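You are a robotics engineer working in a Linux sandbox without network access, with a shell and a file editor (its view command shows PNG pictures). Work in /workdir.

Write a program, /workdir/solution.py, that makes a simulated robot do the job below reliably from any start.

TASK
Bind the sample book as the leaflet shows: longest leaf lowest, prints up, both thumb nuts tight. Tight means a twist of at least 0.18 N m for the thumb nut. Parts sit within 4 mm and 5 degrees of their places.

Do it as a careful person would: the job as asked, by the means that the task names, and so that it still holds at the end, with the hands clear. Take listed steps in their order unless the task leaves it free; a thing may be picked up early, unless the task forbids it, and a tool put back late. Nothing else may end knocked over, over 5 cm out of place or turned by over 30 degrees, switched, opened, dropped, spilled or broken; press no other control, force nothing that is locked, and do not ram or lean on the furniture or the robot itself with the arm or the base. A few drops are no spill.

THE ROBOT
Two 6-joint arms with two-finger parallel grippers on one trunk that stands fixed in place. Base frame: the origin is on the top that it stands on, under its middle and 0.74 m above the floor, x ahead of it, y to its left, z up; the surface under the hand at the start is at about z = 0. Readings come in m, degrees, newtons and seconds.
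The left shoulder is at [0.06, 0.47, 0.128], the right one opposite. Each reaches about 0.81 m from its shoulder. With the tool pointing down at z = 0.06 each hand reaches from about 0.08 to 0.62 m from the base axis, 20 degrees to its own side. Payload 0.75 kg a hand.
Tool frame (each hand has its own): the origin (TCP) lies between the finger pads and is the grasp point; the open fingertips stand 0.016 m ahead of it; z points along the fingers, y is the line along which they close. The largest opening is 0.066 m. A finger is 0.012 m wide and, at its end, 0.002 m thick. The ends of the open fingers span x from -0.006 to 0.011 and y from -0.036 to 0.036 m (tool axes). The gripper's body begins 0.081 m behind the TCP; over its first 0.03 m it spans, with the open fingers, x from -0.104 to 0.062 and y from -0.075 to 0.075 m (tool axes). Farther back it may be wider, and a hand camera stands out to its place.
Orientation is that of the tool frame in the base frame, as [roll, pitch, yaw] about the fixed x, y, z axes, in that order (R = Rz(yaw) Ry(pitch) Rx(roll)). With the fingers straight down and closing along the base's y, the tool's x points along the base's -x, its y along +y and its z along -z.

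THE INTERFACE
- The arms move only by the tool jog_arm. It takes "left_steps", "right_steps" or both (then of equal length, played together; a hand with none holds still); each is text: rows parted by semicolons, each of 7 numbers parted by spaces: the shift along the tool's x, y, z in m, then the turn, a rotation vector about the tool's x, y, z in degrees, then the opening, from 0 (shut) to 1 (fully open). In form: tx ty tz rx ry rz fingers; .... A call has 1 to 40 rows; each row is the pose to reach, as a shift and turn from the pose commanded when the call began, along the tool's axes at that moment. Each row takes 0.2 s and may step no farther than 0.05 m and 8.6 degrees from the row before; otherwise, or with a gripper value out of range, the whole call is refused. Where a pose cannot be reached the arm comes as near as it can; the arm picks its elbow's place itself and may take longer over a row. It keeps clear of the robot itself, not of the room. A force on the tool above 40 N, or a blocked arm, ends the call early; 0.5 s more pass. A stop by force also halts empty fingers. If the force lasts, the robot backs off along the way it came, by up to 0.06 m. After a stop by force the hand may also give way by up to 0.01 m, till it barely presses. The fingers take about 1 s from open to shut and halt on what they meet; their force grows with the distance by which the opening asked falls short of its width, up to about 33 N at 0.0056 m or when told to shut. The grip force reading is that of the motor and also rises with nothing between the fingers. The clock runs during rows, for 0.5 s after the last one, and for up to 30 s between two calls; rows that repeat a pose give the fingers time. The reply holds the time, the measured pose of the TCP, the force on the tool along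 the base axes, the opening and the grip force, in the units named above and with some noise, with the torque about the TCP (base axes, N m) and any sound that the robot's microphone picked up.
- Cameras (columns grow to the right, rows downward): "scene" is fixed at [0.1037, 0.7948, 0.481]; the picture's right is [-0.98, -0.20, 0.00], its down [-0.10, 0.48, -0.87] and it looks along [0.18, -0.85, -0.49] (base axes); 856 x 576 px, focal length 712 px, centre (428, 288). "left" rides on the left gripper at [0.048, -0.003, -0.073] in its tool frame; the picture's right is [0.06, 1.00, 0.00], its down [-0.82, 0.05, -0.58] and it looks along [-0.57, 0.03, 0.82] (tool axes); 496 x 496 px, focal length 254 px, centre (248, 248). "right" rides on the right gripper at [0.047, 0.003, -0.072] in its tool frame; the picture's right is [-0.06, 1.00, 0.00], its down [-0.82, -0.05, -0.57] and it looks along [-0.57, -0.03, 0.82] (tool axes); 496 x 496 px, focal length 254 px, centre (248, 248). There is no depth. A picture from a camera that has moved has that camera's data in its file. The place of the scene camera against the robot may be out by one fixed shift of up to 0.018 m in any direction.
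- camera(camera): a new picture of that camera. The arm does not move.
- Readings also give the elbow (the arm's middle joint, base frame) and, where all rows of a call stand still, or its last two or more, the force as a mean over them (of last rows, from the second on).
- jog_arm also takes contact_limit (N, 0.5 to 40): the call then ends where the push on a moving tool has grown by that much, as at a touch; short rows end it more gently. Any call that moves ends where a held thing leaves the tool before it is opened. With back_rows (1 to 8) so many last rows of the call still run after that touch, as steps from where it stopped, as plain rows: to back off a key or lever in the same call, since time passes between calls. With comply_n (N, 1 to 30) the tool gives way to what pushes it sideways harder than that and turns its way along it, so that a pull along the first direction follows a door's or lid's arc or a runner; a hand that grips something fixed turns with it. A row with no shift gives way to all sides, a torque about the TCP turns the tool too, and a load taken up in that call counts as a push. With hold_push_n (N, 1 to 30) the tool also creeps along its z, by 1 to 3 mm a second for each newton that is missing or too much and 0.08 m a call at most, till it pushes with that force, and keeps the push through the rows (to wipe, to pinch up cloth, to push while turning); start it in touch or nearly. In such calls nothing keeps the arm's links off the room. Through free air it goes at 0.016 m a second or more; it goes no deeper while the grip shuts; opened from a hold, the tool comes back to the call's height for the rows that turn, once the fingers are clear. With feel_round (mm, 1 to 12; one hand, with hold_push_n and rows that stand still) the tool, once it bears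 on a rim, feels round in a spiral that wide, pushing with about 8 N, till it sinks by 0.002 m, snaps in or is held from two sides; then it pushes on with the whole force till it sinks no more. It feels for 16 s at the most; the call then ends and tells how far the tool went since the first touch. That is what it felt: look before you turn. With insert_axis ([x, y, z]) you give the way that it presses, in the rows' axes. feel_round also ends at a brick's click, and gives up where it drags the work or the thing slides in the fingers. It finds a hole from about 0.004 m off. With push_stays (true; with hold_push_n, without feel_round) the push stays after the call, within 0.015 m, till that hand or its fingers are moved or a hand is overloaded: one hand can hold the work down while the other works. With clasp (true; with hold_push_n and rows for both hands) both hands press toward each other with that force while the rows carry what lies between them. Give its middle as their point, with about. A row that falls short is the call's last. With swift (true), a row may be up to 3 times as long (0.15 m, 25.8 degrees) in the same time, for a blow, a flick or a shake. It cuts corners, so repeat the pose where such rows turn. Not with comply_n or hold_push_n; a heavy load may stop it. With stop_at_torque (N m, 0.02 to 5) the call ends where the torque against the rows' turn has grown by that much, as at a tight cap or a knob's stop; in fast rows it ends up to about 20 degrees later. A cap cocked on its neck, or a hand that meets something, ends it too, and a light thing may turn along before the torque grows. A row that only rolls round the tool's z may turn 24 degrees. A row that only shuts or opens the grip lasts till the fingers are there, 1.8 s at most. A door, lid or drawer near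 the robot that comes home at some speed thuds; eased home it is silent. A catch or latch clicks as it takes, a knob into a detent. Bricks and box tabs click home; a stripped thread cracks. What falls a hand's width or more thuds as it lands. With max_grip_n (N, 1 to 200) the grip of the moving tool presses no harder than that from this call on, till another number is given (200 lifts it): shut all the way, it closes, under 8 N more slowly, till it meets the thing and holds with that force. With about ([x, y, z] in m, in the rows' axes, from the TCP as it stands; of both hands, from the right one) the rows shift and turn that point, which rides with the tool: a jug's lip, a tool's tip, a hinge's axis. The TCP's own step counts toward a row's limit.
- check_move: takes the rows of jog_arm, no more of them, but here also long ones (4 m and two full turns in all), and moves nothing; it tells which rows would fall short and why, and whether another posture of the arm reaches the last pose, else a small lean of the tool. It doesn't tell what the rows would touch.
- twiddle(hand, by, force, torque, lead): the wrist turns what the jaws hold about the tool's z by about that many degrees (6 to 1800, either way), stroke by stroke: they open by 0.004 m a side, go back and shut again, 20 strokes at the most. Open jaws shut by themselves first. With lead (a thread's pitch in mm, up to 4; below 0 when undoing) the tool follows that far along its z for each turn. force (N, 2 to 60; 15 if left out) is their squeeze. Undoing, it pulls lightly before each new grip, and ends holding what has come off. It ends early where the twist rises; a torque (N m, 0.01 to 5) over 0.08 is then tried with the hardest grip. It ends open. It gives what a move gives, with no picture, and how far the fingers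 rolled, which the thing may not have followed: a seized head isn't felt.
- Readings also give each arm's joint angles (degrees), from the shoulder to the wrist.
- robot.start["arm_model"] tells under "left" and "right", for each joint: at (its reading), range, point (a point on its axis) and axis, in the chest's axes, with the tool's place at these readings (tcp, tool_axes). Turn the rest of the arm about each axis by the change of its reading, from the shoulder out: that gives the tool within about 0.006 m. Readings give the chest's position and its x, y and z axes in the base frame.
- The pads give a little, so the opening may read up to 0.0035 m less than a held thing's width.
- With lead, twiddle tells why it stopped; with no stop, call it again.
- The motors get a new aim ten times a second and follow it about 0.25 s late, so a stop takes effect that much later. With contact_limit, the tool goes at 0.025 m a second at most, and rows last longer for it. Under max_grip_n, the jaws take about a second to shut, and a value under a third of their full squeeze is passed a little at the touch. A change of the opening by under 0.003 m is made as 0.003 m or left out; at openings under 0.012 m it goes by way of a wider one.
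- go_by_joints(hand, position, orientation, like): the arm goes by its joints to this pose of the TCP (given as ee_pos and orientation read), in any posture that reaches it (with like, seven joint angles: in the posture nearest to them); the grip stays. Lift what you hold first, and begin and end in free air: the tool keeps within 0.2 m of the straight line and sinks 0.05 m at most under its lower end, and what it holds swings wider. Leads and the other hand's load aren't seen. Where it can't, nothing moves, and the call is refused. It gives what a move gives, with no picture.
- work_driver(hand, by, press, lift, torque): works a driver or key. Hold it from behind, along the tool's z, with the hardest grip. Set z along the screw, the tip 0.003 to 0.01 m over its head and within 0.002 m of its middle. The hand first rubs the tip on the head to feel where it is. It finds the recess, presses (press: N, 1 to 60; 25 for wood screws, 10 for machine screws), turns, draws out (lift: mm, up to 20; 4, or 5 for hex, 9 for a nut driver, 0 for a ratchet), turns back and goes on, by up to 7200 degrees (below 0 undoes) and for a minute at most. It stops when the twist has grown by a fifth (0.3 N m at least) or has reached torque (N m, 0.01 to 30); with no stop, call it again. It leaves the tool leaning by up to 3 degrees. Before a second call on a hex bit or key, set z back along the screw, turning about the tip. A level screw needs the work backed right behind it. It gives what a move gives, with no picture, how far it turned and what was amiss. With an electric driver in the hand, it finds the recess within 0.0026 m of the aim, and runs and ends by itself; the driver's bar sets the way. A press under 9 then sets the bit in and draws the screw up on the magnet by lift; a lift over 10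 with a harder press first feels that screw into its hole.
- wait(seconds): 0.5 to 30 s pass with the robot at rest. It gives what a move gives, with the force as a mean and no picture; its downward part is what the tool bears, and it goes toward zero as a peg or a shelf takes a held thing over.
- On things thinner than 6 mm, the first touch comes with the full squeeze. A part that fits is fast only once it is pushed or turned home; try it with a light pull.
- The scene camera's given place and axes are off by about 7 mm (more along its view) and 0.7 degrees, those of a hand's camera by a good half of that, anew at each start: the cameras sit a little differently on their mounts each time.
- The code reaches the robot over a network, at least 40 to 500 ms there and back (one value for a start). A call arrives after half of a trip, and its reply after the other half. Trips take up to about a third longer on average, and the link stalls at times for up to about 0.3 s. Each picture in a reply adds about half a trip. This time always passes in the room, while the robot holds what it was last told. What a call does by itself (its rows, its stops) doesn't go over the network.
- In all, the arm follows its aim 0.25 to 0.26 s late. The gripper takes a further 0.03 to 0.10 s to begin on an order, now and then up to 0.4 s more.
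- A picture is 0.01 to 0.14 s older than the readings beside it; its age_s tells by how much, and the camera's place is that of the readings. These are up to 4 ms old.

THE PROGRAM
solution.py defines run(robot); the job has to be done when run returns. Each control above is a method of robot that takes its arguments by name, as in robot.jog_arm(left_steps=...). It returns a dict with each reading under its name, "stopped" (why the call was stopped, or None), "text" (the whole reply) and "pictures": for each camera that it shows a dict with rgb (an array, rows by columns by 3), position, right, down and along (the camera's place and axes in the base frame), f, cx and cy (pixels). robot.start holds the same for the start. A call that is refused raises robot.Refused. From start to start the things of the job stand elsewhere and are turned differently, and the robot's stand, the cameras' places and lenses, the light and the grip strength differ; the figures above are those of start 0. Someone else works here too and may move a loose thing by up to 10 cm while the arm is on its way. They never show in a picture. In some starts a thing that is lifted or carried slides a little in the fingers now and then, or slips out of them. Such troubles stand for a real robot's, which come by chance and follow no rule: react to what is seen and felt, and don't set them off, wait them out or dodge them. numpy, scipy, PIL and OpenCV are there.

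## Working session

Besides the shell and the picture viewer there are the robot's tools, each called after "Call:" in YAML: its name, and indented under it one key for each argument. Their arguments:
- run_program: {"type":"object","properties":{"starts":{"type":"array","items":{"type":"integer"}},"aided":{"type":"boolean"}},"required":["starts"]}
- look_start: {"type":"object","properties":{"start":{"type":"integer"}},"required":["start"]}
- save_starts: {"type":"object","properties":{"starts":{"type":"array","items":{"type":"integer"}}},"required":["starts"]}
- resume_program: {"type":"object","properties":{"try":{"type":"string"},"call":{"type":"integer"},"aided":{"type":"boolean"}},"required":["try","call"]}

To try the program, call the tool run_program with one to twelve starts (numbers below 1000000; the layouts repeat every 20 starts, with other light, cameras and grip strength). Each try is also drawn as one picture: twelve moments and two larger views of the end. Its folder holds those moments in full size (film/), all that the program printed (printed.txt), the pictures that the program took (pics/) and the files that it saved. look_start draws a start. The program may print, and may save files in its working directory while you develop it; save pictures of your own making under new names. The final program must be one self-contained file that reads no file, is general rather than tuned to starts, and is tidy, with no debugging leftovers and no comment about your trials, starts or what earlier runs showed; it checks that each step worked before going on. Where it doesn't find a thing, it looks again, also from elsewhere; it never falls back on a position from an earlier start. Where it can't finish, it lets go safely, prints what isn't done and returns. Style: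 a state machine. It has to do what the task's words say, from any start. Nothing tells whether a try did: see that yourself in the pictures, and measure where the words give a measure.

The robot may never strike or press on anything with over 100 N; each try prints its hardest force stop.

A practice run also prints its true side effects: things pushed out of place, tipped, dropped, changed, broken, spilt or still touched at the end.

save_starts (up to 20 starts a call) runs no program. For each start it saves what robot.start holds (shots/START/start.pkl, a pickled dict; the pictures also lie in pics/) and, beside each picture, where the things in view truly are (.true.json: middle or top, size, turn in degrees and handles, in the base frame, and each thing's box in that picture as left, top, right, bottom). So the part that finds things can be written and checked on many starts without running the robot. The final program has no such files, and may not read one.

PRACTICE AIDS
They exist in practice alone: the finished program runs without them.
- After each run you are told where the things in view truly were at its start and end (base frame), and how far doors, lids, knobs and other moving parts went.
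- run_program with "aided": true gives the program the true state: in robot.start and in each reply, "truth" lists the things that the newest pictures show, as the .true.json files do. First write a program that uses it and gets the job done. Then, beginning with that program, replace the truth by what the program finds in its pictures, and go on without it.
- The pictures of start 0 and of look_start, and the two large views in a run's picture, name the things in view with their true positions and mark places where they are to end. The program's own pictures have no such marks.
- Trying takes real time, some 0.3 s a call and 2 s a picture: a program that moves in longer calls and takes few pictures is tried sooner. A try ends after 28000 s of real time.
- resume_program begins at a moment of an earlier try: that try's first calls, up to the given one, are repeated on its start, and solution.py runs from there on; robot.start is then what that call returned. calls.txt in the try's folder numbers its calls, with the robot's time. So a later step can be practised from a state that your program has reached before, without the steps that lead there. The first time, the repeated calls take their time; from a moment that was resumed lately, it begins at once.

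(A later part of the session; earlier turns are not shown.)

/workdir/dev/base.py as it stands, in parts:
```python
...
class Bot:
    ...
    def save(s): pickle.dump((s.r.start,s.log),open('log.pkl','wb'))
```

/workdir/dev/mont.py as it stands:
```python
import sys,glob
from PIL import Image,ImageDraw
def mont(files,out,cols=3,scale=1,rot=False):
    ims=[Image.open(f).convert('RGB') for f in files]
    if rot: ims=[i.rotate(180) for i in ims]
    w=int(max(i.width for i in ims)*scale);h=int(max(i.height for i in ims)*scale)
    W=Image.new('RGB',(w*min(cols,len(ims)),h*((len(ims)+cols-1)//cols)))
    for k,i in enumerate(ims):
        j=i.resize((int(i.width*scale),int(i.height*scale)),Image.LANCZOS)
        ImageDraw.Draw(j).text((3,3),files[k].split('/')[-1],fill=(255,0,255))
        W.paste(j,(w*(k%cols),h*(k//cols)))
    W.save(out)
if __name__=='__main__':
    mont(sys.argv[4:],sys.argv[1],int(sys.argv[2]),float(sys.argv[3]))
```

Call:
run_program:
  starts: [0]

```text
start 0: the program ran to its end; ended at 158 s after 148 calls; force stops 0; side effects: none; picture: runs/004_start0/film.png
truly, at the start (base frame, m): blue wave leaf middle [0.376, 0.269, 0.016], turned -84.0 degrees; red fern leaf middle [0.211, -0.283, 0.016], turned -93.0 degrees; green grass leaf middle [0.22, 0.249, 0.016], turned 91.0 degrees; purple vine leaf middle [0.378, -0.266, 0.016], turned -89.0 degrees; yellow lozenge leaf middle [0.295, 0.215, 0.016], turned -90.0 degrees; grey scroll leaf middle [0.295, -0.395, 0.016], turned -90.0 degrees; pink blossom leaf middle [0.292, -0.253, 0.016], turned 93.0 degrees; cream title leaf middle [0.295, 0.361, 0.016], turned -90.0 degrees; binding bar middle [0.466, 0.114, 0.005], turned 170.0 degrees; spacer collar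 middle [0.354, -0.095, 0.012], turned 103.0 degrees; spacer collar middle [0.162, 0.059, 0.012], turned -29.0 degrees; thumb nut middle [0.483, -0.061, 0.007], turned 174.0 degrees; sample book back middle [0.255, -0.02, 0.028], turned -90.0 degrees; sample book leaflet middle [0.622, -0.043, 0.133], turned -90.0 degrees
truly, at the end (base frame, m): blue wave leaf middle [0.376, 0.269, 0.016], turned -84.0 degrees; red fern leaf middle [0.211, -0.283, 0.016], turned -93.0 degrees; green grass leaf middle [0.22, 0.249, 0.016], turned 91.0 degrees; purple vine leaf middle [0.378, -0.266, 0.016], turned -89.0 degrees; yellow lozenge leaf middle [0.295, 0.215, 0.016], turned -90.0 degrees; grey scroll leaf middle [0.295, -0.395, 0.016], turned -90.0 degrees; pink blossom leaf middle [0.292, -0.253, 0.016], turned 93.0 degrees; cream title leaf middle [0.295, 0.361, 0.016], turned -90.0 degrees; binding bar middle [0.466, 0.114, 0.005], turned 170.0 degrees; spacer collar middle [0.354, -0.095, 0.012], turned 103.0 degrees; spacer collar middle [0.162, 0.059, 0.012], turned -29.0 degrees; thumb nut middle [0.483, -0.061, 0.007], turned 174.0 degrees; sample book back middle [0.255, -0.02, 0.028], turned -90.0 degrees
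unreachable left [0.28 0.   0.2 ] None
move l [ 0.255 -0.02   0.15 ] err [1.1 1.2 7.1] [-0.6 -0.6 -0.2] dq [-0.1 -0.8 -0.  -0.2 -0.  -0.3] F [0.7, -1.2, 1.7] w 0.066 0.0 None t 117.9
snap 49 book left
move l [ 0.255 -0.05   0.1  ] err [0.8 1.3 5.2] [-0.  -0.6  0. ] dq [ 0.1 -0.6 -0.1 -0.5  0.3  0.2] F [0.1, 0.5, 0.9] w 0.066 0.0 None t 119.9
snap 50 book left
move l [ 0.255 -0.08   0.075] err [1.1 2.2 1.6] [ 0.1 -0.2 -0.1] dq [-0.2 -0.4  0.4 -0.1  0.1 -0.3] F [-1.3, 4.2, -0.1] w 0.066 0.0 None t 121.6
snap 51 book left
move l [ 0.255 -0.08   0.075] err [  0.1   0.2 -10.6] [ 1.4  0.3 -0.2] dq [ 0.   1.4 -0.8 -0.6  0.7  0.2] F [2.1, -5.8, -1.0] w 0.066 0.0 None t 123.4
snap 52 book left
move l [ 0.255 -0.04   0.075] err [2.4 0.7 3.6] [-0.3 -0.2 -0.1] dq [-0.3 -0.4  0.1 -0.1 -0.  -0.3] F [-1.8, 5.3, -0.5] w 0.066 0.0 None t 125.5
snap 53 book left
move l [ 0.255 -0.04   0.075] err [1.8 0.7 2.5] [ 0.1 -0.4  0.2] dq [-0.1 -0.1 -0.2 -0.4  0.3  0.2] F [-1.9, 5.4, 0.1] w 0.066 0.0 None t 129.1
snap 54 book left
move l [ 0.255 -0.04   0.075] err [2.2 1.  2.5] [ 0.1 -0.5  0.5] dq [-0.1 -0.1 -0.2 -0.5  0.3  0.5] F [-0.1, 1.9, 1.2] w 0.066 0.1 None t 132.8
snap 55 book left
move l [ 0.255 -0.08   0.075] err [  0.1   0.9 -12.4] [ 1.5  0.1 -0.2] dq [ 0.1  1.5 -0.4 -0.5  0.5  0.1] F [2.8, -6.3, -1.2] w 0.066 0.1 None t 134.7
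snap 56 book left
move l [0.22 0.28 0.08] err [-0.1 -2.1 -1.2] [-0.3  0.  -0.2] dq [ 0.2  0.3 -0.1  0.1 -0.5 -0. ] F [1.4, -3.1, -0.5] w 0.066 0.0 None t 138.5
snap 57 leaf left
move l [0.295 0.25  0.1  ] err [-1.9  0.5  2.2] [-0.4 -0.2 -0.4] dq [ 0.  -0.7  0.4  0.1 -0.1 -0.3] F [-1.7, 0.8, 1.1] w 0.066 0.0 None t 142.2
snap 58 leaf left
move l [0.295 0.2   0.07 ] err [ 0.5 -0.9 -0.4] [ 0.   0.5 -0.3] dq [-0.1  0.5 -0.4  0.3  0.5 -0.5] F [3.2, -2.0, -0.6] w 0.066 0.1 None t 145.8
snap 59 leaf left
move l [0.295 0.37  0.07 ] err [ 1.2 -3.5  1.6] [-0.6  0.  -0.2] dq [ 0.3  0.2 -0.3  0.7  0.1 -0.3] F [2.6, -0.3, -0.8] w 0.066 0.0 None t 148.3
snap 60 leaf left
move l [0.376 0.22  0.07 ] err [-2.3  0.6  2. ] [-0.5 -0.1 -0.1] dq [-0.1 -0.6  0.7  0.6 -0.1 -0.6] F [-2.8, 1.5, -0.4] w 0.066 0.0 None t 150.8
snap 61 leaf left
move l [0.44  0.114 0.07 ] err [0.  0.2 2.8] [-0.5 -0.1  0.2] dq [-0.1 -0.4  0.3  0.3 -0.2  0. ] F [-4.0, 4.0, -0.6] w 0.066 0.1 None t 154.4
snap 62 bar left
move l [0.162 0.059 0.07 ] err [ 0.8 -0.2 -6.6] [ 0.7 -0.4 -0.3] dq [ 0.2  0.9 -0.1 -0.6 -0.3  0.1] F [1.1, -3.6, -0.5] w 0.066 0.0 None t 157.7
snap 63 collar left
snap 64  scene
```

```bash
cd /workdir; cat runs/004_start0/printed.txt | grep -v '^snap' | cut -c1-250 | head -150
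```

```text
move l [0.3  0.35 0.25] err [ 1.8 -0.1  1.1] [-0.4  0.1  0.1] dq [-0.5  0.3 -0.4  0.4  0.  -0.3] F [2.0, -1.3, 0.3] w 0.066 0.2 None t 2.7
move r [ 0.3  -0.15  0.25] err [-1.9 -1.3  0.2] [ 0.1 -0.2  0.4] dq [ 0.1 -0.7  0.9 -0.2 -0.4 -0.4] F [-3.6, -4.3, -2.0] w 0.066 0.1 None t 4.2
move r [ 0.3  -0.05  0.2 ] err [-0.4 -2.5  0.1] [ 0.1 -0.3  0.3] dq [-0.  -0.9  1.5 -0.4 -0.7 -0.6] F [-4.5, -7.2, -2.3] w 0.066 0.1 None t 6.3
move r [ 0.3  -0.28  0.2 ] err [-0.3  2.9 -2. ] [ 0.1  0.6 -0.1] dq [ 0.3  0.5 -0.1  0.5 -0.1  0.3] F [3.5, 3.2, 0.6] w 0.066 0.0 None t 9.2
move r [ 0.26 -0.25  0.2 ] err [-0.7 -1.6 -1.3] [-0.1  0.2 -0.4] dq [-0.2 -0.1  0.5  0.1 -0.1  0.2] F [-1.7, -1.7, -1.5] w 0.066 0.0 None t 11.6
move r [ 0.255 -0.1    0.16 ] err [-0.7 -3.1  0.2] [-0.4 -0.1 -0.6] dq [-0.  -0.4  0.5 -0.3  0.2  0.6] F [-1.6, -3.6, -0.4] w 0.066 0.1 None t 14.3
move r [ 0.255 -0.08   0.1  ] err [2.4 1.6 5.1] [ 0.6 -0.5  0.1] dq [-0.  -0.3 -0.5 -0.3  0.1 -0.1] F [0.1, 1.7, 1.9] w 0.066 0.1 None t 16.1
move r [ 0.255 -0.08   0.075] err [2.3 1.8 4.2] [ 0.5 -0.5  0.1] dq [-0.  -0.3 -0.5 -0.3  0.  -0.1] F [0.8, 1.1, 2.6] w 0.066 0.0 None t 17.6
move r [ 0.255 -0.085  0.075] err [ 0.2 -1.5  1.1] [ 0.1  0.1 -0.1] dq [-0.1 -0.4  0.4  0.1 -0.1  0. ] F [-1.2, -3.9, -0.1] w 0.066 0.1 None t 19.4
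move r [ 0.255 -0.118  0.075] err [ 0.   0.  -5.8] [-0.9  0.1 -0.1] dq [ 0.2  1.  -0.2 -0.4  0.2  0.4] F [2.3, 4.3, -0.4] w 0.066 0.1 None t 21.3
move r [ 0.24  -0.118  0.075] err [ 2.9 -0.7 -4.5] [-0.6  0.2 -0.6] dq [-0.3  0.8 -0.3 -0.1  0.1  0.4] F [2.6, 4.3, -1.1] w 0.066 0.1 None t 23.7
move r [ 0.24  -0.118  0.075] err [ 0.8  0.  -4.4] [-0.7  0.3 -0.3] dq [-0.1  0.8 -0.3 -0.   0.2  0.3] F [1.9, 2.3, -0.8] w 0.066 0.2 None t 26.2
move r [ 0.255 -0.118  0.075] err [-2.  -0.2  0.1] [-0.1 -0.2  0.5] dq [ 0.4 -0.2  0.3 -0.3 -0.  -0.1] F [-2.0, -3.1, -0.3] w 0.066 0.1 None t 29.7
move r [ 0.27  -0.118  0.075] err [-3.1 -0.8  1.5] [ 0.  -0.1  0.6] dq [ 0.3 -0.6  0.6 -0.1 -0.1 -0.2] F [-1.7, -1.9, 0.6] w 0.066 0.1 None t 32.2
move r [ 0.28  -0.118  0.075] err [-1.9 -1.1  0.8] [ 0.  -0.1  0.8] dq [ 0.2 -0.4  0.5 -0.1 -0.1 -0.6] F [-1.7, -4.5, 0.1] w 0.066 0.0 None t 34.6
move r [ 0.28  -0.118  0.075] err [-0.4 -0.2  0.7] [ 0.1 -0.1  0.5] dq [ 0.1 -0.1  0.1 -0.1  0.1 -0.4] F [-0.5, -1.5, -0.3] w 0.066 0.1 None t 37.1
move r [ 0.255 -0.13   0.075] err [ 1.7  0.7 -4. ] [-0.7  0.1 -0.1] dq [-0.1  1.  -0.6 -0.3  0.2  0.2] F [3.0, 5.9, -1.3] w 0.066 0.1 None t 39.5
move r [ 0.255 -0.11   0.075] err [ 0.6 -2.5  0.5] [ 0.1 -0.1 -0.5] dq [-0.1 -0.4  0.5 -0.1 -0.3  0.4] F [-2.2, -3.5, -0.8] w 0.066 0.1 None t 43.3
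move r [ 0.255 -0.09   0.075] err [ 0.2 -2.5  0.3] [-0.2 -0.1 -0.4] dq [-0.  -0.3  0.4 -0.2  0.1  0.4] F [-2.3, -4.2, 0.3] w 0.066 0.1 None t 46.9
move r [ 0.256 -0.09   0.075] err [-0.7 -2.3  0.9] [-0.2 -0.1 -0.3] dq [ 0.1 -0.4  0.4 -0.2  0.2  0.4] F [-0.8, -3.9, -0.6] w 0.066 0.0 None t 48.2
move r [ 0.257 -0.09   0.075] err [-1.3 -1.6  1.1] [-0.2 -0.1 -0.2] dq [ 0.2 -0.4  0.3 -0.2  0.1  0.4] F [-1.2, -3.6, -0.9] w 0.066 0.1 None t 49.1
move r [ 0.258 -0.09   0.075] err [-2.  -1.4  1.3] [-0.3 -0.1  0. ] dq [ 0.2 -0.4  0.4 -0.2  0.3  0.4] F [-1.8, -4.1, 0.4] w 0.066 0.0 None t 50.4
move r [ 0.259 -0.09   0.075] err [-1.5 -0.7  0.7] [-0.2 -0.1 -0.1] dq [ 0.2 -0.2  0.2 -0.2  0.2  0.4] F [-2.0, -4.7, -0.9] w 0.066 0.1 None t 51.3
move r [ 0.261 -0.09   0.075] err [-1.5 -1.4  1.5] [-0.3 -0.1 -0.1] dq [ 0.2 -0.4  0.2 -0.2  0.3  0.4] F [-2.1, -3.9, -0.6] w 0.066 0.0 None t 52.6
move r [ 0.26  -0.09   0.075] err [-0.5 -1.4  1.5] [-0.3 -0.1 -0.1] dq [ 0.1 -0.3  0.1 -0.2  0.4  0.2] F [-1.6, -3.2, -0.2] w 0.066 0.0 None t 53.8
move r [ 0.259 -0.09   0.075] err [ 0.5 -1.4  1.5] [-0.3 -0.1 -0.1] dq [-0.1 -0.2 -0.  -0.2  0.4  0.2] F [-0.6, -2.4, 0.5] w 0.066 0.0 None t 54.8
move r [ 0.258 -0.09   0.075] err [ 1.5 -1.4  1.5] [-0.3 -0.1 -0.1] dq [-0.2 -0.1 -0.1 -0.2  0.5  0.1] F [-2.2, -1.7, 0.3] w 0.066 0.0 None t 56.0
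move r [ 0.257 -0.09   0.075] err [ 2.4 -1.2  1.5] [-0.2 -0.1 -0.1] dq [-0.3  0.  -0.3 -0.2  0.4 -0.1] F [-0.2, -0.9, 0.8] w 0.066 0.0 None t 57.0
move r [ 0.255 -0.09   0.075] err [ 2.6 -0.2  1.6] [-0.1 -0.1  0. ] dq [-0.2  0.2 -0.5 -0.2  0.4 -0.1] F [0.7, 0.3, 0.8] w 0.066 0.1 None t 58.2
move r [ 0.255 -0.089  0.075] err [ 1.7 -0.6  1.3] [-0.1 -0.2 -0.1] dq [-0.1  0.  -0.3 -0.2  0.3  0. ] F [-0.4, -1.1, 0.3] w 0.066 0.0 None t 59.5
move r [ 0.255 -0.088  0.075] err [ 1.3 -1.5  1.3] [-0.1 -0.1  0. ] dq [-0.2 -0.1 -0.  -0.2  0.2 -0. ] F [0.0, -3.3, -0.7] w 0.066 0.1 None t 60.4
move r [ 0.255 -0.087  0.075] err [ 0.1 -2.   1.1] [-0.2 -0.1  0. ] dq [-0.  -0.3  0.2 -0.2  0.2  0. ] F [-2.0, -5.4, -1.2] w 0.066 0.1 None t 61.7
move r [ 0.255 -0.086  0.075] err [-0.1 -2.8  0.7] [-0.3 -0.1  0. ] dq [-0.1 -0.3  0.5 -0.2  0.1  0.1] F [-1.8, -3.6, -0.2] w 0.066 0.1 None t 62.6
move r [ 0.255 -0.084  0.075] err [ 0.2 -2.5  0.1] [-0.3 -0.1  0. ] dq [-0.1 -0.2  0.3 -0.2  0.2  0. ] F [-1.0, -4.1, 0.0] w 0.066 0.0 None t 63.9
move r [ 0.255 -0.085  0.075] err [ 0.2 -1.5  0.1] [-0.3 -0.1  0. ] dq [-0.  -0.1  0.1 -0.2  0.3  0.1] F [-0.6, -1.5, -0.8] w 0.066 0.1 None t 65.1
move r [ 0.255 -0.086  0.075] err [ 0.2 -0.5  0.1] [-0.3 -0.1  0. ] dq [ 0.   0.1 -0.1 -0.2  0.3  0.2] F [-0.7, -0.8, -0.3] w 0.066 0.0 None t 66.0
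move r [ 0.255 -0.087  0.075] err [0.2 0.5 0.1] [-0.3 -0.1  0. ] dq [ 0.1  0.2 -0.4 -0.2  0.3  0.2] F [0.4, 1.0, 1.3] w 0.066 0.1 None t 67.3
move r [ 0.255 -0.088  0.075] err [0.3 1.6 0.1] [-0.3 -0.1  0. ] dq [ 0.1  0.4 -0.6 -0.2  0.4  0.3] F [1.1, 1.7, -0.1] w 0.066 0.1 None t 68.2
move r [ 0.255 -0.09   0.075] err [-1.   1.4 -2.6] [-0.6  0.1 -0. ] dq [ 0.3  0.7 -0.5 -0.2  0.5  0.4] F [1.2, 2.9, 0.6] w 0.066 0.1 None t 69.5
move r [ 0.255 -0.09   0.076] err [-0.9  1.3 -3.6] [-0.6  0.1 -0. ] dq [ 0.3  0.8 -0.4 -0.2  0.3  0.4] F [0.9, 2.1, -0.2] w 0.066 0.1 None t 70.7
move r [ 0.255 -0.09   0.077] err [-1.1  0.9 -4.6] [-0.8  0.2 -0. ] dq [ 0.3  0.8 -0.3 -0.2  0.3  0.4] F [0.7, 1.3, -0.8] w 0.066 0.0 None t 71.7
move r [ 0.255 -0.09   0.078] err [-1.3  0.6 -5.6] [-0.8  0.2 -0. ] dq [ 0.3  0.9 -0.2 -0.2  0.2  0.4] F [0.4, 1.5, -1.0] w 0.066 0.0 None t 72.9
move r [ 0.255 -0.09   0.079] err [-1.4  0.4 -6.6] [-0.9  0.2 -0. ] dq [ 0.3  1.  -0.1 -0.2  0.   0.4] F [1.4, 2.3, -0.6] w 0.066 0.0 None t 73.8
move r [ 0.255 -0.09   0.081] err [-1.1 -1.2 -8.7] [-1.2  0.4 -0. ] dq [ 0.2  1.1  0.1 -0.2  0.1  0.3] F [0.3, 1.3, -1.5] w 0.066 0.0 None t 75.1
move r [ 0.255 -0.09   0.08 ] err [-1.2 -1.2 -7.7] [-1.2  0.4 -0. ] dq [ 0.2  1.  -0.  -0.2  0.3  0.3] F [0.4, 0.9, -0.7] w 0.066 0.1 None t 76.3
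move r [ 0.255 -0.09   0.079] err [-1.2 -1.2 -6.7] [-1.2  0.4 -0. ] dq [ 0.2  1.  -0.1 -0.2  0.4  0.3] F [1.3, 1.0, -1.2] w 0.066 0.1 None t 77.3
move r [ 0.255 -0.09   0.078] err [-1.1 -1.2 -5.7] [-1.2  0.4 -0. ] dq [ 0.2  0.9 -0.2 -0.2  0.6  0.3] F [0.6, 2.2, -0.9] w 0.066 0.0 None t 78.6
move r [ 0.255 -0.09   0.077] err [-0.9 -0.7 -4.7] [-1.1  0.3 -0. ] dq [ 0.2  0.8 -0.3 -0.2  0.6  0.3] F [0.9, 1.9, -0.6] w 0.066 0.0 None t 79.5
move r [ 0.255 -0.09   0.075] err [-0.4  0.5 -2.6] [-0.7  0.2 -0. ] dq [ 0.2  0.7 -0.5 -0.2  0.6  0.3] F [1.1, 2.7, 0.5] w 0.066 0.0 None t 80.8
every row is in reach
right hand would fall short: row 2 (row 2: the arm is stretched; short by 0.425 m and 0.0 degrees; no clear posture reaches the last pose from here)
time_s: 83.2
left_ee_pos: [0.3014, 0.3499, 0.2508]
left_orientation: [-179.6, -0.1, -179.9]
left_ft_force: [1.9, -1.8, 1.0]
left_mean force: [2.44, -1.5, 1.04]
left_wrist_torque: [0.01, -0.12, 0.04]
left_gripper_width: 0.066
left_finger_force: 0.0
left_joint angles: [26.1, -16.8, 0.0, 103.4, 0.4, 93.5, 26.2]
left_elbow: [0.033, 0.4829, 0.4318]
right_ee_pos: [0.2546, -0.0895, 0.0724]
right_orientation: [179.8, -0.7, -90.0]
right_ft_force: [1.5, 3.1, -0.9]
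right_mean force: [1.14, 2.66, 0.0]
right_wrist_torque: [-0.09, 0.07, 0.02]
right_gripper_width: 0.066
right_finger_force: 0.1
right_joint angles: [63.0, 19.2, 0.0, 94.3, -0.2, 67.2, -26.9]
right_elbow: [0.13, -0.332, 0.3921]
chest position: [0.0001, 0.0001, 0.1279]
chest axes: [[1.0, 0.0, 0.0], [0.0, 1.0, 0.0], [0.0, 0.0, 1.0]]
time_s: 84.2
left_ee_pos: [0.3014, 0.3499, 0.2508]
left_orientation: [-179.6, -0.1, -179.9]
left_ft_force: [2.1, -2.1, 0.7]
left_wrist_torque: [-0.02, -0.11, -0.02]
left_gripper_width: 0.066
left_finger_force: 0.1
left_joint angles: [26.1, -16.8, 0.0, 103.4, 0.4, 93.5, 26.2]
left_elbow: [0.033, 0.4829, 0.4318]
right_ee_pos: [0.2519, -0.094, 0.0733]
right_orientation: [179.1, -1.9, -89.9]
right_ft_force: [-0.2, 0.6, -1.3]
right_wrist_torque: [0.03, -0.01, 0.04]
right_gripper_width: 0.066
right_finger_force: 0.1
right_joint angles: [63.0, 19.1, 0.0, 94.3, -0.1, 68.8, -27.1]
right_elbow: [0.13, -0.332, 0.3921]
chest position: [0.0001, 0.0001, 0.1279]
chest axes: [[1.0, 0.0, 0.0], [0.0, 1.0, 0.0], [0.0, 0.0, 1.0]]
move r [ 0.255 -0.09   0.09 ] err [ -3.3  -4.4 -16.7] [-2.1  0.9  0.1] dq [ 0.2  1.6  1.  -0.1 -0.3  0.1] F [0.7, 1.5, -2.5] w 0.066 0.1 None t 85.1
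move r [ 0.255 -0.09   0.09 ] err [ -3.   -4.3 -15.8] [-2.   0.9  0.1] dq [ 0.2  1.5  1.  -0.1 -0.3  0.1] F [0.5, 1.6, -1.8] w 0.054 0.1 None t 86.3
move r [ 0.255 -0.09   0.09 ] err [ -3.   -5.1 -15.7] [-2.2  0.9  0.2] dq [ 0.2  1.5  1.  -0.3 -0.   0.1] F [-0.1, -1.1, -2.7] w 0.0331 0.2 None t 88.0
move r [ 0.255 -0.09   0.09 ] err [ -2.9  -5.1 -15.7] [-2.2  0.9  0.2] dq [ 0.2  1.5  1.  -0.3 -0.   0.1] F [-0.1, 0.6, -2.7] w 0.0281 0.2 None t 89.4
move r [ 0.255 -0.09   0.09 ] err [ -2.9  -5.1 -15.7] [-2.2  0.9  0.2] dq [ 0.2  1.5  1.  -0.3 -0.   0.1] F [0.0, 0.9, -3.1] w 0.0199 0.1 None t 90.9
move r [ 0.255 -0.09   0.09 ] err [ -2.9  -5.1 -15.7] [-2.2  0.9  0.2] dq [ 0.2  1.5  1.  -0.3 -0.   0.1] F [0.7, 0.7, -2.8] w 0.0 25.9 None t 92.4
move r [ 0.255 -0.09   0.09 ] err [ -2.9  -5.1 -15.7] [-2.2  0.9  0.2] dq [ 0.2  1.5  1.  -0.3 -0.   0.1] F [0.0, 1.7, -1.5] w 0.066 0.1 None t 94.4
move r [ 0.295 -0.25   0.08 ] err [-2.4 -2.5 -6.2] [-1.1  0.8  0.1] dq [ 0.1  0.9  0.3 -0.3  0.2  0.1] F [1.9, 2.5, -0.3] w 0.066 0.1 None t 96.9
move r [ 0.21 -0.33  0.06] err [-1.  -2.5 -1.3] [-0.7  0.5  0.1] dq [-0.1  0.3  0.1 -0.3  0.5 -0.1] F [2.7, 1.2, 0.1] w 0.066 0.1 None t 98.9
move r [ 0.36 -0.3   0.08] err [-5.  -1.9 -5.6] [-0.6  0.6  0.1] dq [ 0.3  0.1  1.1 -0.2 -0.4  0.4] F [-4.1, -1.8, -0.1] w 0.066 0.1 None t 101.5
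move r [ 0.354 -0.095  0.06 ] err [-3.2 -4.  -6.5] [-0.9  0.8  0.2] dq [ 0.   0.3  0.8  0.1  0.  -0.2] F [-2.7, -4.6, 0.1] w 0.066 0.1 None t 105.1
move r [ 0.45  -0.061  0.05 ] err [-1.3 -2.7 -9.2] [-0.9  1.  -0.2] dq [-0.2  0.9  0.   0.1  0.4  0.1] F [-5.9, -7.1, -0.5] w 0.066 0.1 None t 107.2
move r [ 0.3  -0.35  0.25] err [ 2.7  1.1 -4.7] [-0.4  0.9  0. ] dq [-0.   1.2 -0.1  0.1 -0.1  0. ] F [2.9, 0.8, 2.5] w 0.066 0.0 None t 110.8
move l [0.3  0.25 0.25] err [-2.7  2.2  0.7] [-0.4 -0.3 -0.1] dq [-0.1 -1.   1.   0.1 -0.5 -0.2] F [-2.2, 2.0, -1.3] w 0.066 0.0 None t 112.5
move l [0.3 0.1 0.2] err [-1.5  2.2  2.1] [-0.  -0.3 -0.1] dq [ 0.  -0.8  0.8 -0.2 -0.2 -0.1] F [-2.5, 3.8, -1.2] w 0.066 0.0 None t 115.0
unreachable left [0.28 0.   0.2 ] None
move l [ 0.255 -0.02   0.15 ] err [1.1 1.2 7.1] [-0.6 -0.6 -0.2] dq [-0.1 -0.8 -0.  -0.2 -0.  -0.3] F [0.7, -1.2, 1.7] w 0.066 0.0 None t 117.9
move l [ 0.255 -0.05   0.1  ] err [0.8 1.3 5.2] [-0.  -0.6  0. ] dq [ 0.1 -0.6 -0.1 -0.5  0.3  0.2] F [0.1, 0.5, 0.9] w 0.066 0.0 None t 119.9
move l [ 0.255 -0.08   0.075] err [1.1 2.2 1.6] [ 0.1 -0.2 -0.1] dq [-0.2 -0.4  0.4 -0.1  0.1 -0.3] F [-1.3, 4.2, -0.1] w 0.066 0.0 None t 121.6
move l [ 0.255 -0.08   0.075] err [  0.1   0.2 -10.6] [ 1.4  0.3 -0.2] dq [ 0.   1.4 -0.8 -0.6  0.7  0.2] F [2.1, -5.8, -1.0] w 0.066 0.0 None t 123.4
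move l [ 0.255 -0.04   0.075] err [2.4 0.7 3.6] [-0.3 -0.2 -0.1] dq [-0.3 -0.4  0.1 -0.1 -0.  -0.3] F [-1.8, 5.3, -0.5] w 0.066 0.0 None t 125.5
move l [ 0.255 -0.04   0.075] err [1.8 0.7 2.5] [ 0.1 -0.4  0.2] dq [-0.1 -0.1 -0.2 -0.4  0.3  0.2] F [-1.9, 5.4, 0.1] w 0.066 0.0 None t 129.1
move l [ 0.255 -0.04   0.075] err [2.2 1.  2.5] [ 0.1 -0.5  0.5] dq [-0.1 -0.1 -0.2 -0.5  0.3  0.5] F [-0.1, 1.9, 1.2] w 0.066 0.1 None t 132.8
move l [ 0.255 -0.08   0.075] err [  0.1   0.9 -12.4] [ 1.5  0.1 -0.2] dq [ 0.1  1.5 -0.4 -0.5  0.5  0.1] F [2.8, -6.3, -1.2] w 0.066 0.1 None t 134.7
move l [0.22 0.28 0.08] err [-0.1 -2.1 -1.2] [-0.3  0.  -0.2] dq [ 0.2  0.3 -0.1  0.1 -0.5 -0. ] F [1.4, -3.1, -0.5] w 0.066 0.0 None t 138.5
move l [0.295 0.25  0.1  ] err [-1.9  0.5  2.2] [-0.4 -0.2 -0.4] dq [ 0.  -0.7  0.4  0.1 -0.1 -0.3] F [-1.7, 0.8, 1.1] w 0.066 0.0 None t 142.2
move l [0.295 0.2   0.07 ] err [ 0.5 -0.9 -0.4] [ 0.   0.5 -0.3] dq [-0.1  0.5 -0.4  0.3  0.5 -0.5] F [3.2, -2.0, -0.6] w 0.066 0.1 None t 145.8
move l [0.295 0.37  0.07 ] err [ 1.2 -3.5  1.6] [-0.6  0.  -0.2] dq [ 0.3  0.2 -0.3  0.7  0.1 -0.3] F [2.6, -0.3, -0.8] w 0.066 0.0 None t 148.3
move l [0.376 0.22  0.07 ] err [-2.3  0.6  2. ] [-0.5 -0.1 -0.1] dq [-0.1 -0.6  0.7  0.6 -0.1 -0.6] F [-2.8, 1.5, -0.4] w 0.066 0.0 None t 150.8
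move l [0.44  0.114 0.07 ] err [0.  0.2 2.8] [-0.5 -0.1  0.2] dq [-0.1 -0.4  0.3  0.3 -0.2  0. ] F [-4.0, 4.0, -0.6] w 0.066 0.1 None t 154.4
move l [0.162 0.059 0.07 ] err [ 0.8 -0.2 -6.6] [ 0.7 -0.4 -0.3] dq [ 0.2  0.9 -0.1 -0.6 -0.3  0.1] F [1.1, -3.6, -0.5] w 0.066 0.0 None t 157.7
```

```bash
cd /workdir; cat > dev/dump.py <<'E'
import pickle,sys,os
from PIL import Image
from mont import mont
def dump(run):
    st,log=pickle.load(open(run+'/log.pkl','rb'))
    os.makedirs(run+'/v',exist_ok=True)
    for i,l in enumerate(log):
        Image.fromarray(l[2]['pictures'][l[1]]['rgb']).save(f'{run}/v/{i}.png')
if __name__=='__main__':
    run=sys.argv[1]
    if not os.path.exists(run+'/v'): dump(run)
    mont([f'{run}/v/{i}.png' for i in sys.argv[5:]],sys.argv[2],int(sys.argv[3]),float(sys.argv[4]))
E
python3 dev/dump.py runs/004_start0 pics/a.png 3 1.1 0 1 4 5 6 7 8 13 15; python3 dev/dump.py runs/004_start0 pics/b.png 2 1.8 7 8 13 15
```

```text
(no output)
```

View /workdir/pics/b.png

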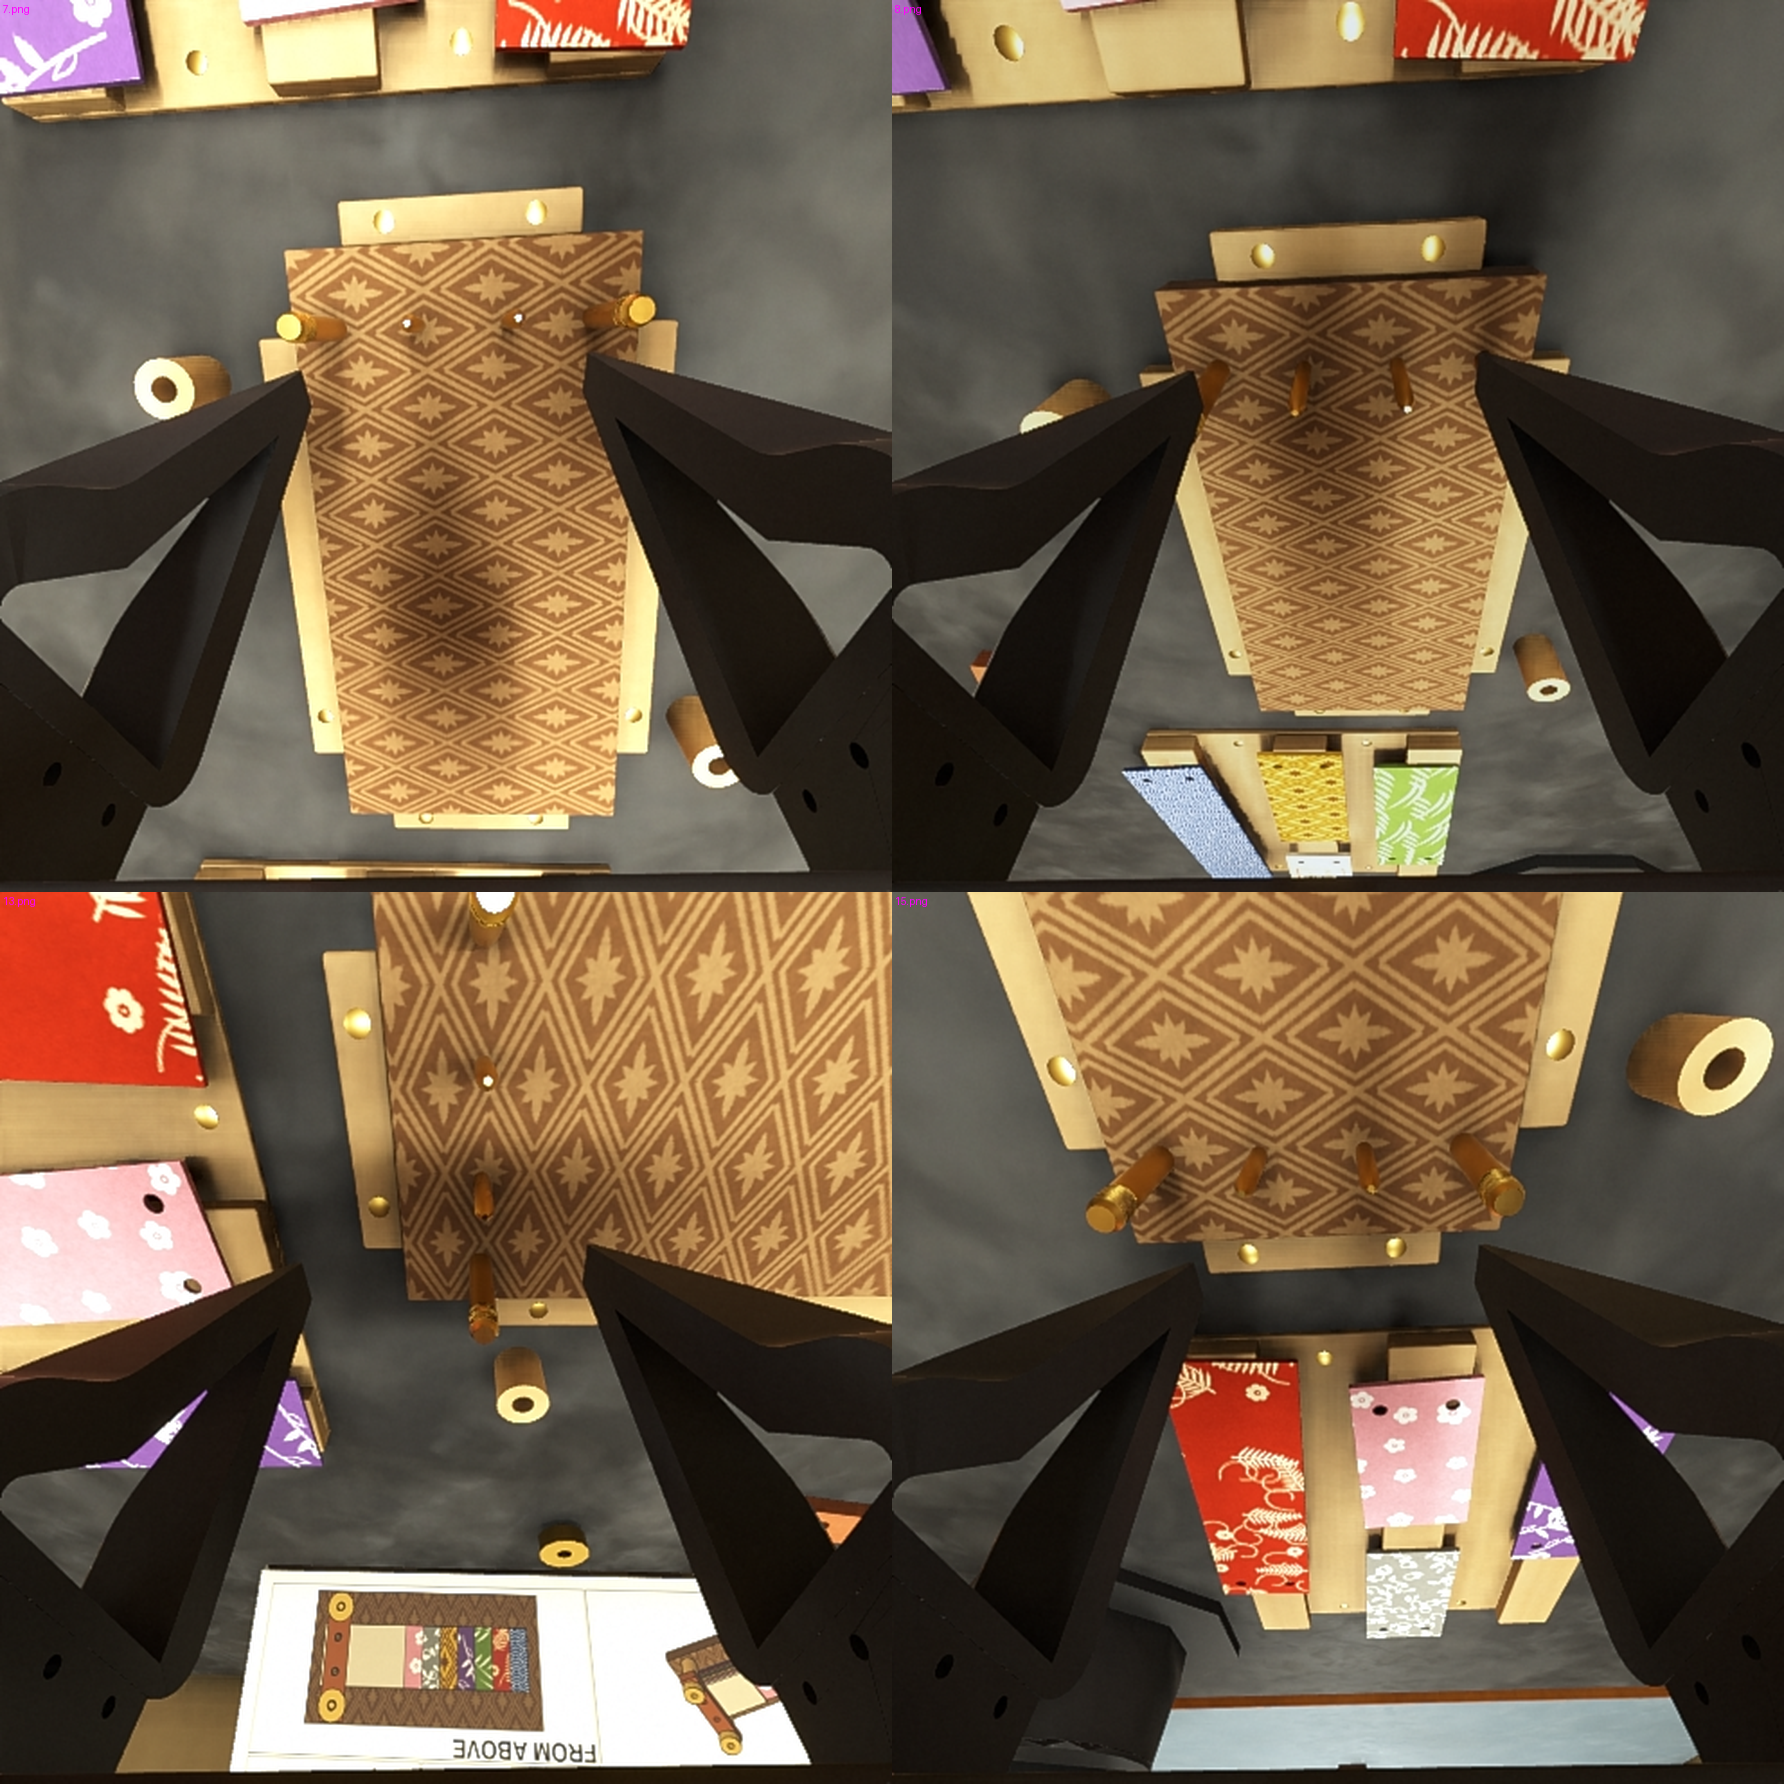

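```bash
cd /workdir; cat > dev/vis.py <<'E'
import numpy as np, cv2, pickle
from scipy.spatial.transform import Rotation as Rot
from scipy.optimize import least_squares
np.set_printoptions(suppress=True,linewidth=160)
def camof(p):
    R=np.c_[p['right'],p['down'],p['along']]; R=Rot.from_matrix(R).as_matrix()
    return R,np.array(p['position'],float)
def proj(R,c,P,f=253.9,cx=247.5,cy=247.5):
    X=(np.asarray(P)-c)@R
    return np.stack([f*X[...,0]/X[...,2]+cx,f*X[...,1]/X[...,2]+cy],-1)
def ortho(img,R,c,x0,x1,y0,y1,z,res,f=253.9):
    xs=np.arange(x0,x1,res); ys=np.arange(y0,y1,res)
    P=np.stack(np.broadcast_arrays(xs[:,None],ys[None,:],z),-1)
    uv=proj(R,c,P,f).astype(np.float32)
    return cv2.remap(img,uv[...,0],uv[...,1],cv2.INTER_CUBIC)
def load(run):
    return pickle.load(open(run+'/log.pkl','rb'))
E
cat > dev/t2.py <<'E'
from vis import *
st,log=load('../runs/004_start0')
p=log[7][2]['pictures']['right']; R,c=camof(p)
uv=np.array([[285,251],[643,230],[616,815],[351,813]])/1.8-0.5
P=np.array([[.313,-.138,.012],[.197,-.138,.012],[.197,.098,.012],[.313,.098,.012]])
def f(x): return (proj(Rot.from_rotvec(x[:3]).as_matrix()@R,c+x[3:],P)-uv).ravel()
s=least_squares(f,np.zeros(6)); print(np.degrees(s.x[:3]),s.x[3:]*1000,s.fun)
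R2=Rot.from_rotvec(s.x[:3]).as_matrix()@R; c2=c+s.x[3:]
o=ortho(p['rgb'],R2,c2,.175,.335,-.16,.12,.012,.0002)
cv2.imwrite('../pics/a.png',o[...,::-1])
np.save('/tmp/pose7.npy',np.r_[R2.ravel(),c2])
E
cd dev; python3 t2.py
```

```text
[-1.96896487 -1.2413045   0.55064112] [ 1.16831285 -0.67288851 11.84575441] [ 0.08804265 -0.05640066 -0.05260029 -0.18374743 -0.61037731  0.15861472  0.58426777  0.1728795 ]
```

View /workdir/pics/a.png

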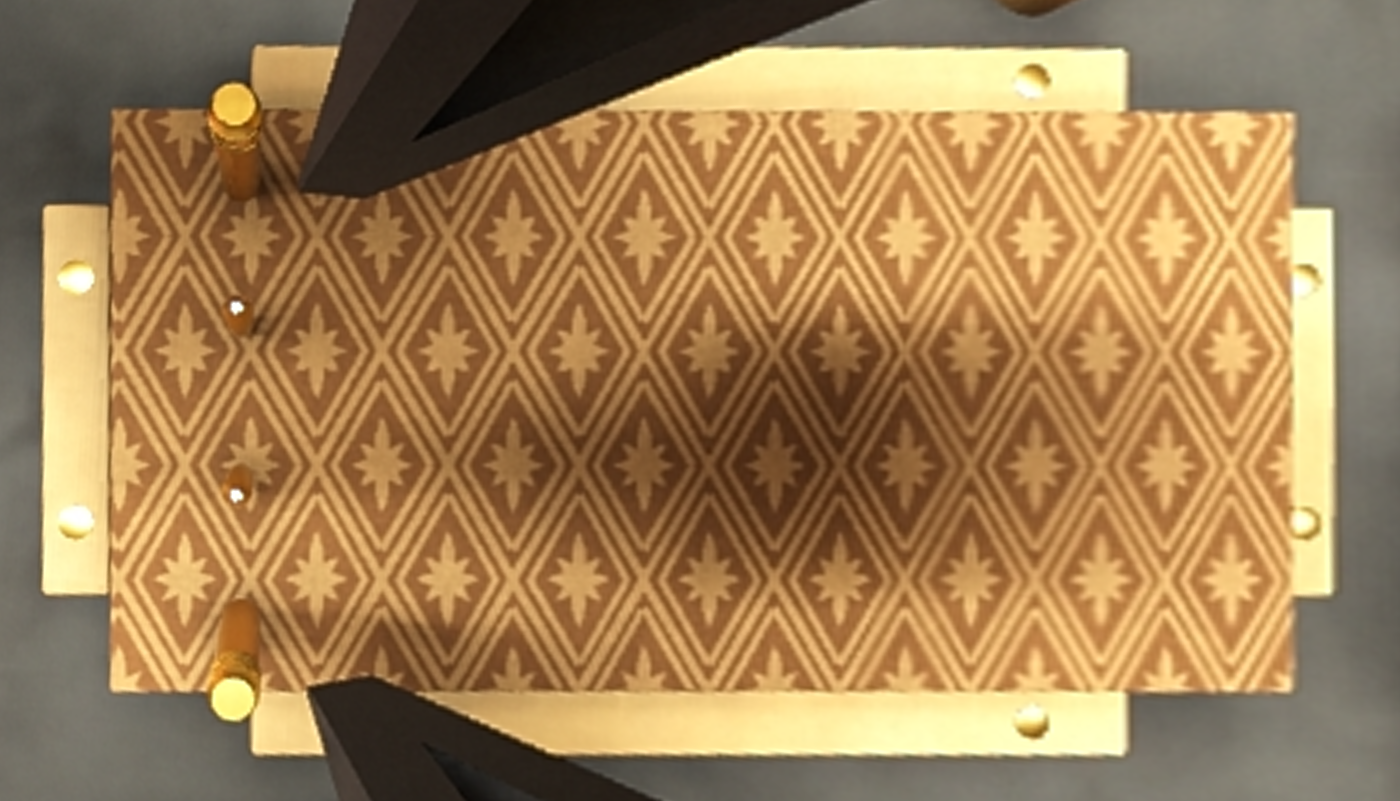

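```bash
cd /workdir; cat > dev/t3.py <<'E'
from vis import *
st,log=load('../runs/004_start0')
p=log[7][2]['pictures']['right']
a=np.load('/tmp/pose7.npy'); R=a[:9].reshape(3,3); c=a[9:]
res=.0004
xs=np.arange(-.056,.056,res); ys=np.arange(-.116,.116,res)
X,Y=np.meshgrid(xs,ys,indexing='ij')
def norm(img):
    g=np.log(img.astype(np.float32)@np.array([.3,.6,.1],np.float32)+8); return g
def samp(R,c):
    uv=proj(R,c,np.stack([X+.255,Y-.02,0*X+.012],-1)).astype(np.float32)
    return cv2.remap(norm(p['rgb']),uv[...,0],uv[...,1],cv2.INTER_CUBIC)
g=samp(R,c); 
m=(g>3.9)&~((abs(Y+.093)<.007)); m=cv2.erode(m.astype(np.uint8),np.ones((9,9)))>0
def hp(g):
    w=m.astype(np.float32); return (g-cv2.GaussianBlur(g*w,(0,0),15)/(cv2.GaussianBlur(w,(0,0),15)+1e-6))
HK=[(h,k) for h in range(0,17) for k in range(0,12) if (h+k)%2==0 and (h,k)!=(0,0) and (h/45.5)**2+(k/26.1)**2<(1/2.2)**2]
sel=np.flatnonzero(m.ravel())[::5]
def basis(x):
    u=(X.ravel()[sel]-x[2]/1e3)/(x[0]/1e3)*2*np.pi; v=(Y.ravel()[sel]-x[3]/1e3)/(x[1]/1e3)*2*np.pi
    return np.stack([np.cos(h*u)*np.cos(k*v) for h,k in HK],1)
def f(x,ret=False):
    R2=Rot.from_rotvec([x[4]/100,x[5]/100,x[6]/100]).as_matrix()
    cc=np.array([.255,-.02,.012])
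    y=hp(samp(R2@R,cc+R2@(c-cc))).ravel()[sel]
    B=basis(x); co=np.linalg.lstsq(B,y,rcond=None)[0]
    if ret: return co
    return B@co-y
x0=np.array([45.5,26.1,13.0,14.9,0,0,0])
s=least_squares(f,x0,diff_step=None,jac=lambda x:np.stack([(f(x+d)-f(x-d))/0.02 for d in np.eye(7)*.01],1))
print(s.x,np.std(s.fun),np.std(hp(g).ravel()[sel]))
co=f(s.x,True); o=np.argsort(-abs(co)); print([(HK[i],round(co[i],3)) for i in o[:30]])
pickle.dump((s.x[:4],HK,co),open('/tmp/lat.pkl','wb'))
E
cd dev; time python3 t3.py
```

```text
[45.62316111 26.18913116 12.99641987 14.89113622  0.36716794  0.12920802  0.15771319] 0.05845461646655136 0.1748484
[((7, 7), np.float64(-0.139)), ((2, 2), np.float64(0.119)), ((8, 8), np.float64(0.105)), ((6, 6), np.float64(0.103)), ((3, 5), np.float64(-0.087)), ((4, 4), np.float64(-0.078)), ((1, 3), np.float64(0.075)), ((9, 9), np.float64(-0.072)), ((3, 1), np.float64(0.072)), ((5, 3), np.float64(-0.053)), ((9, 5), np.float64(0.043)), ((3, 7), np.float64(-0.033)), ((6, 4), np.float64(0.033)), ((7, 5), np.float64(0.033)), ((9, 7), np.float64(0.032)), ((6, 8), np.float64(-0.03)), ((1, 9), np.float64(0.029)), ((10, 2), np.float64(-0.028)), ((13, 3), np.float64(-0.027)), ((7, 9), np.float64(0.025)), ((11, 7), np.float64(0.025)), ((5, 5), np.float64(-0.024)), ((1, 7), np.float64(0.024)), ((6, 2), np.float64(0.024)), ((8, 6), np.float64(-0.023)), ((0, 2), np.float64(0.022)), ((8, 2), np.float64(-0.021)), ((11, 5), np.float64(0.021)), ((8, 10), np.float64(-0.02)), ((5, 9), np.float64(0.017))]
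real	0m37.907s
user	1m9.758s
sys	0m3.157s
```

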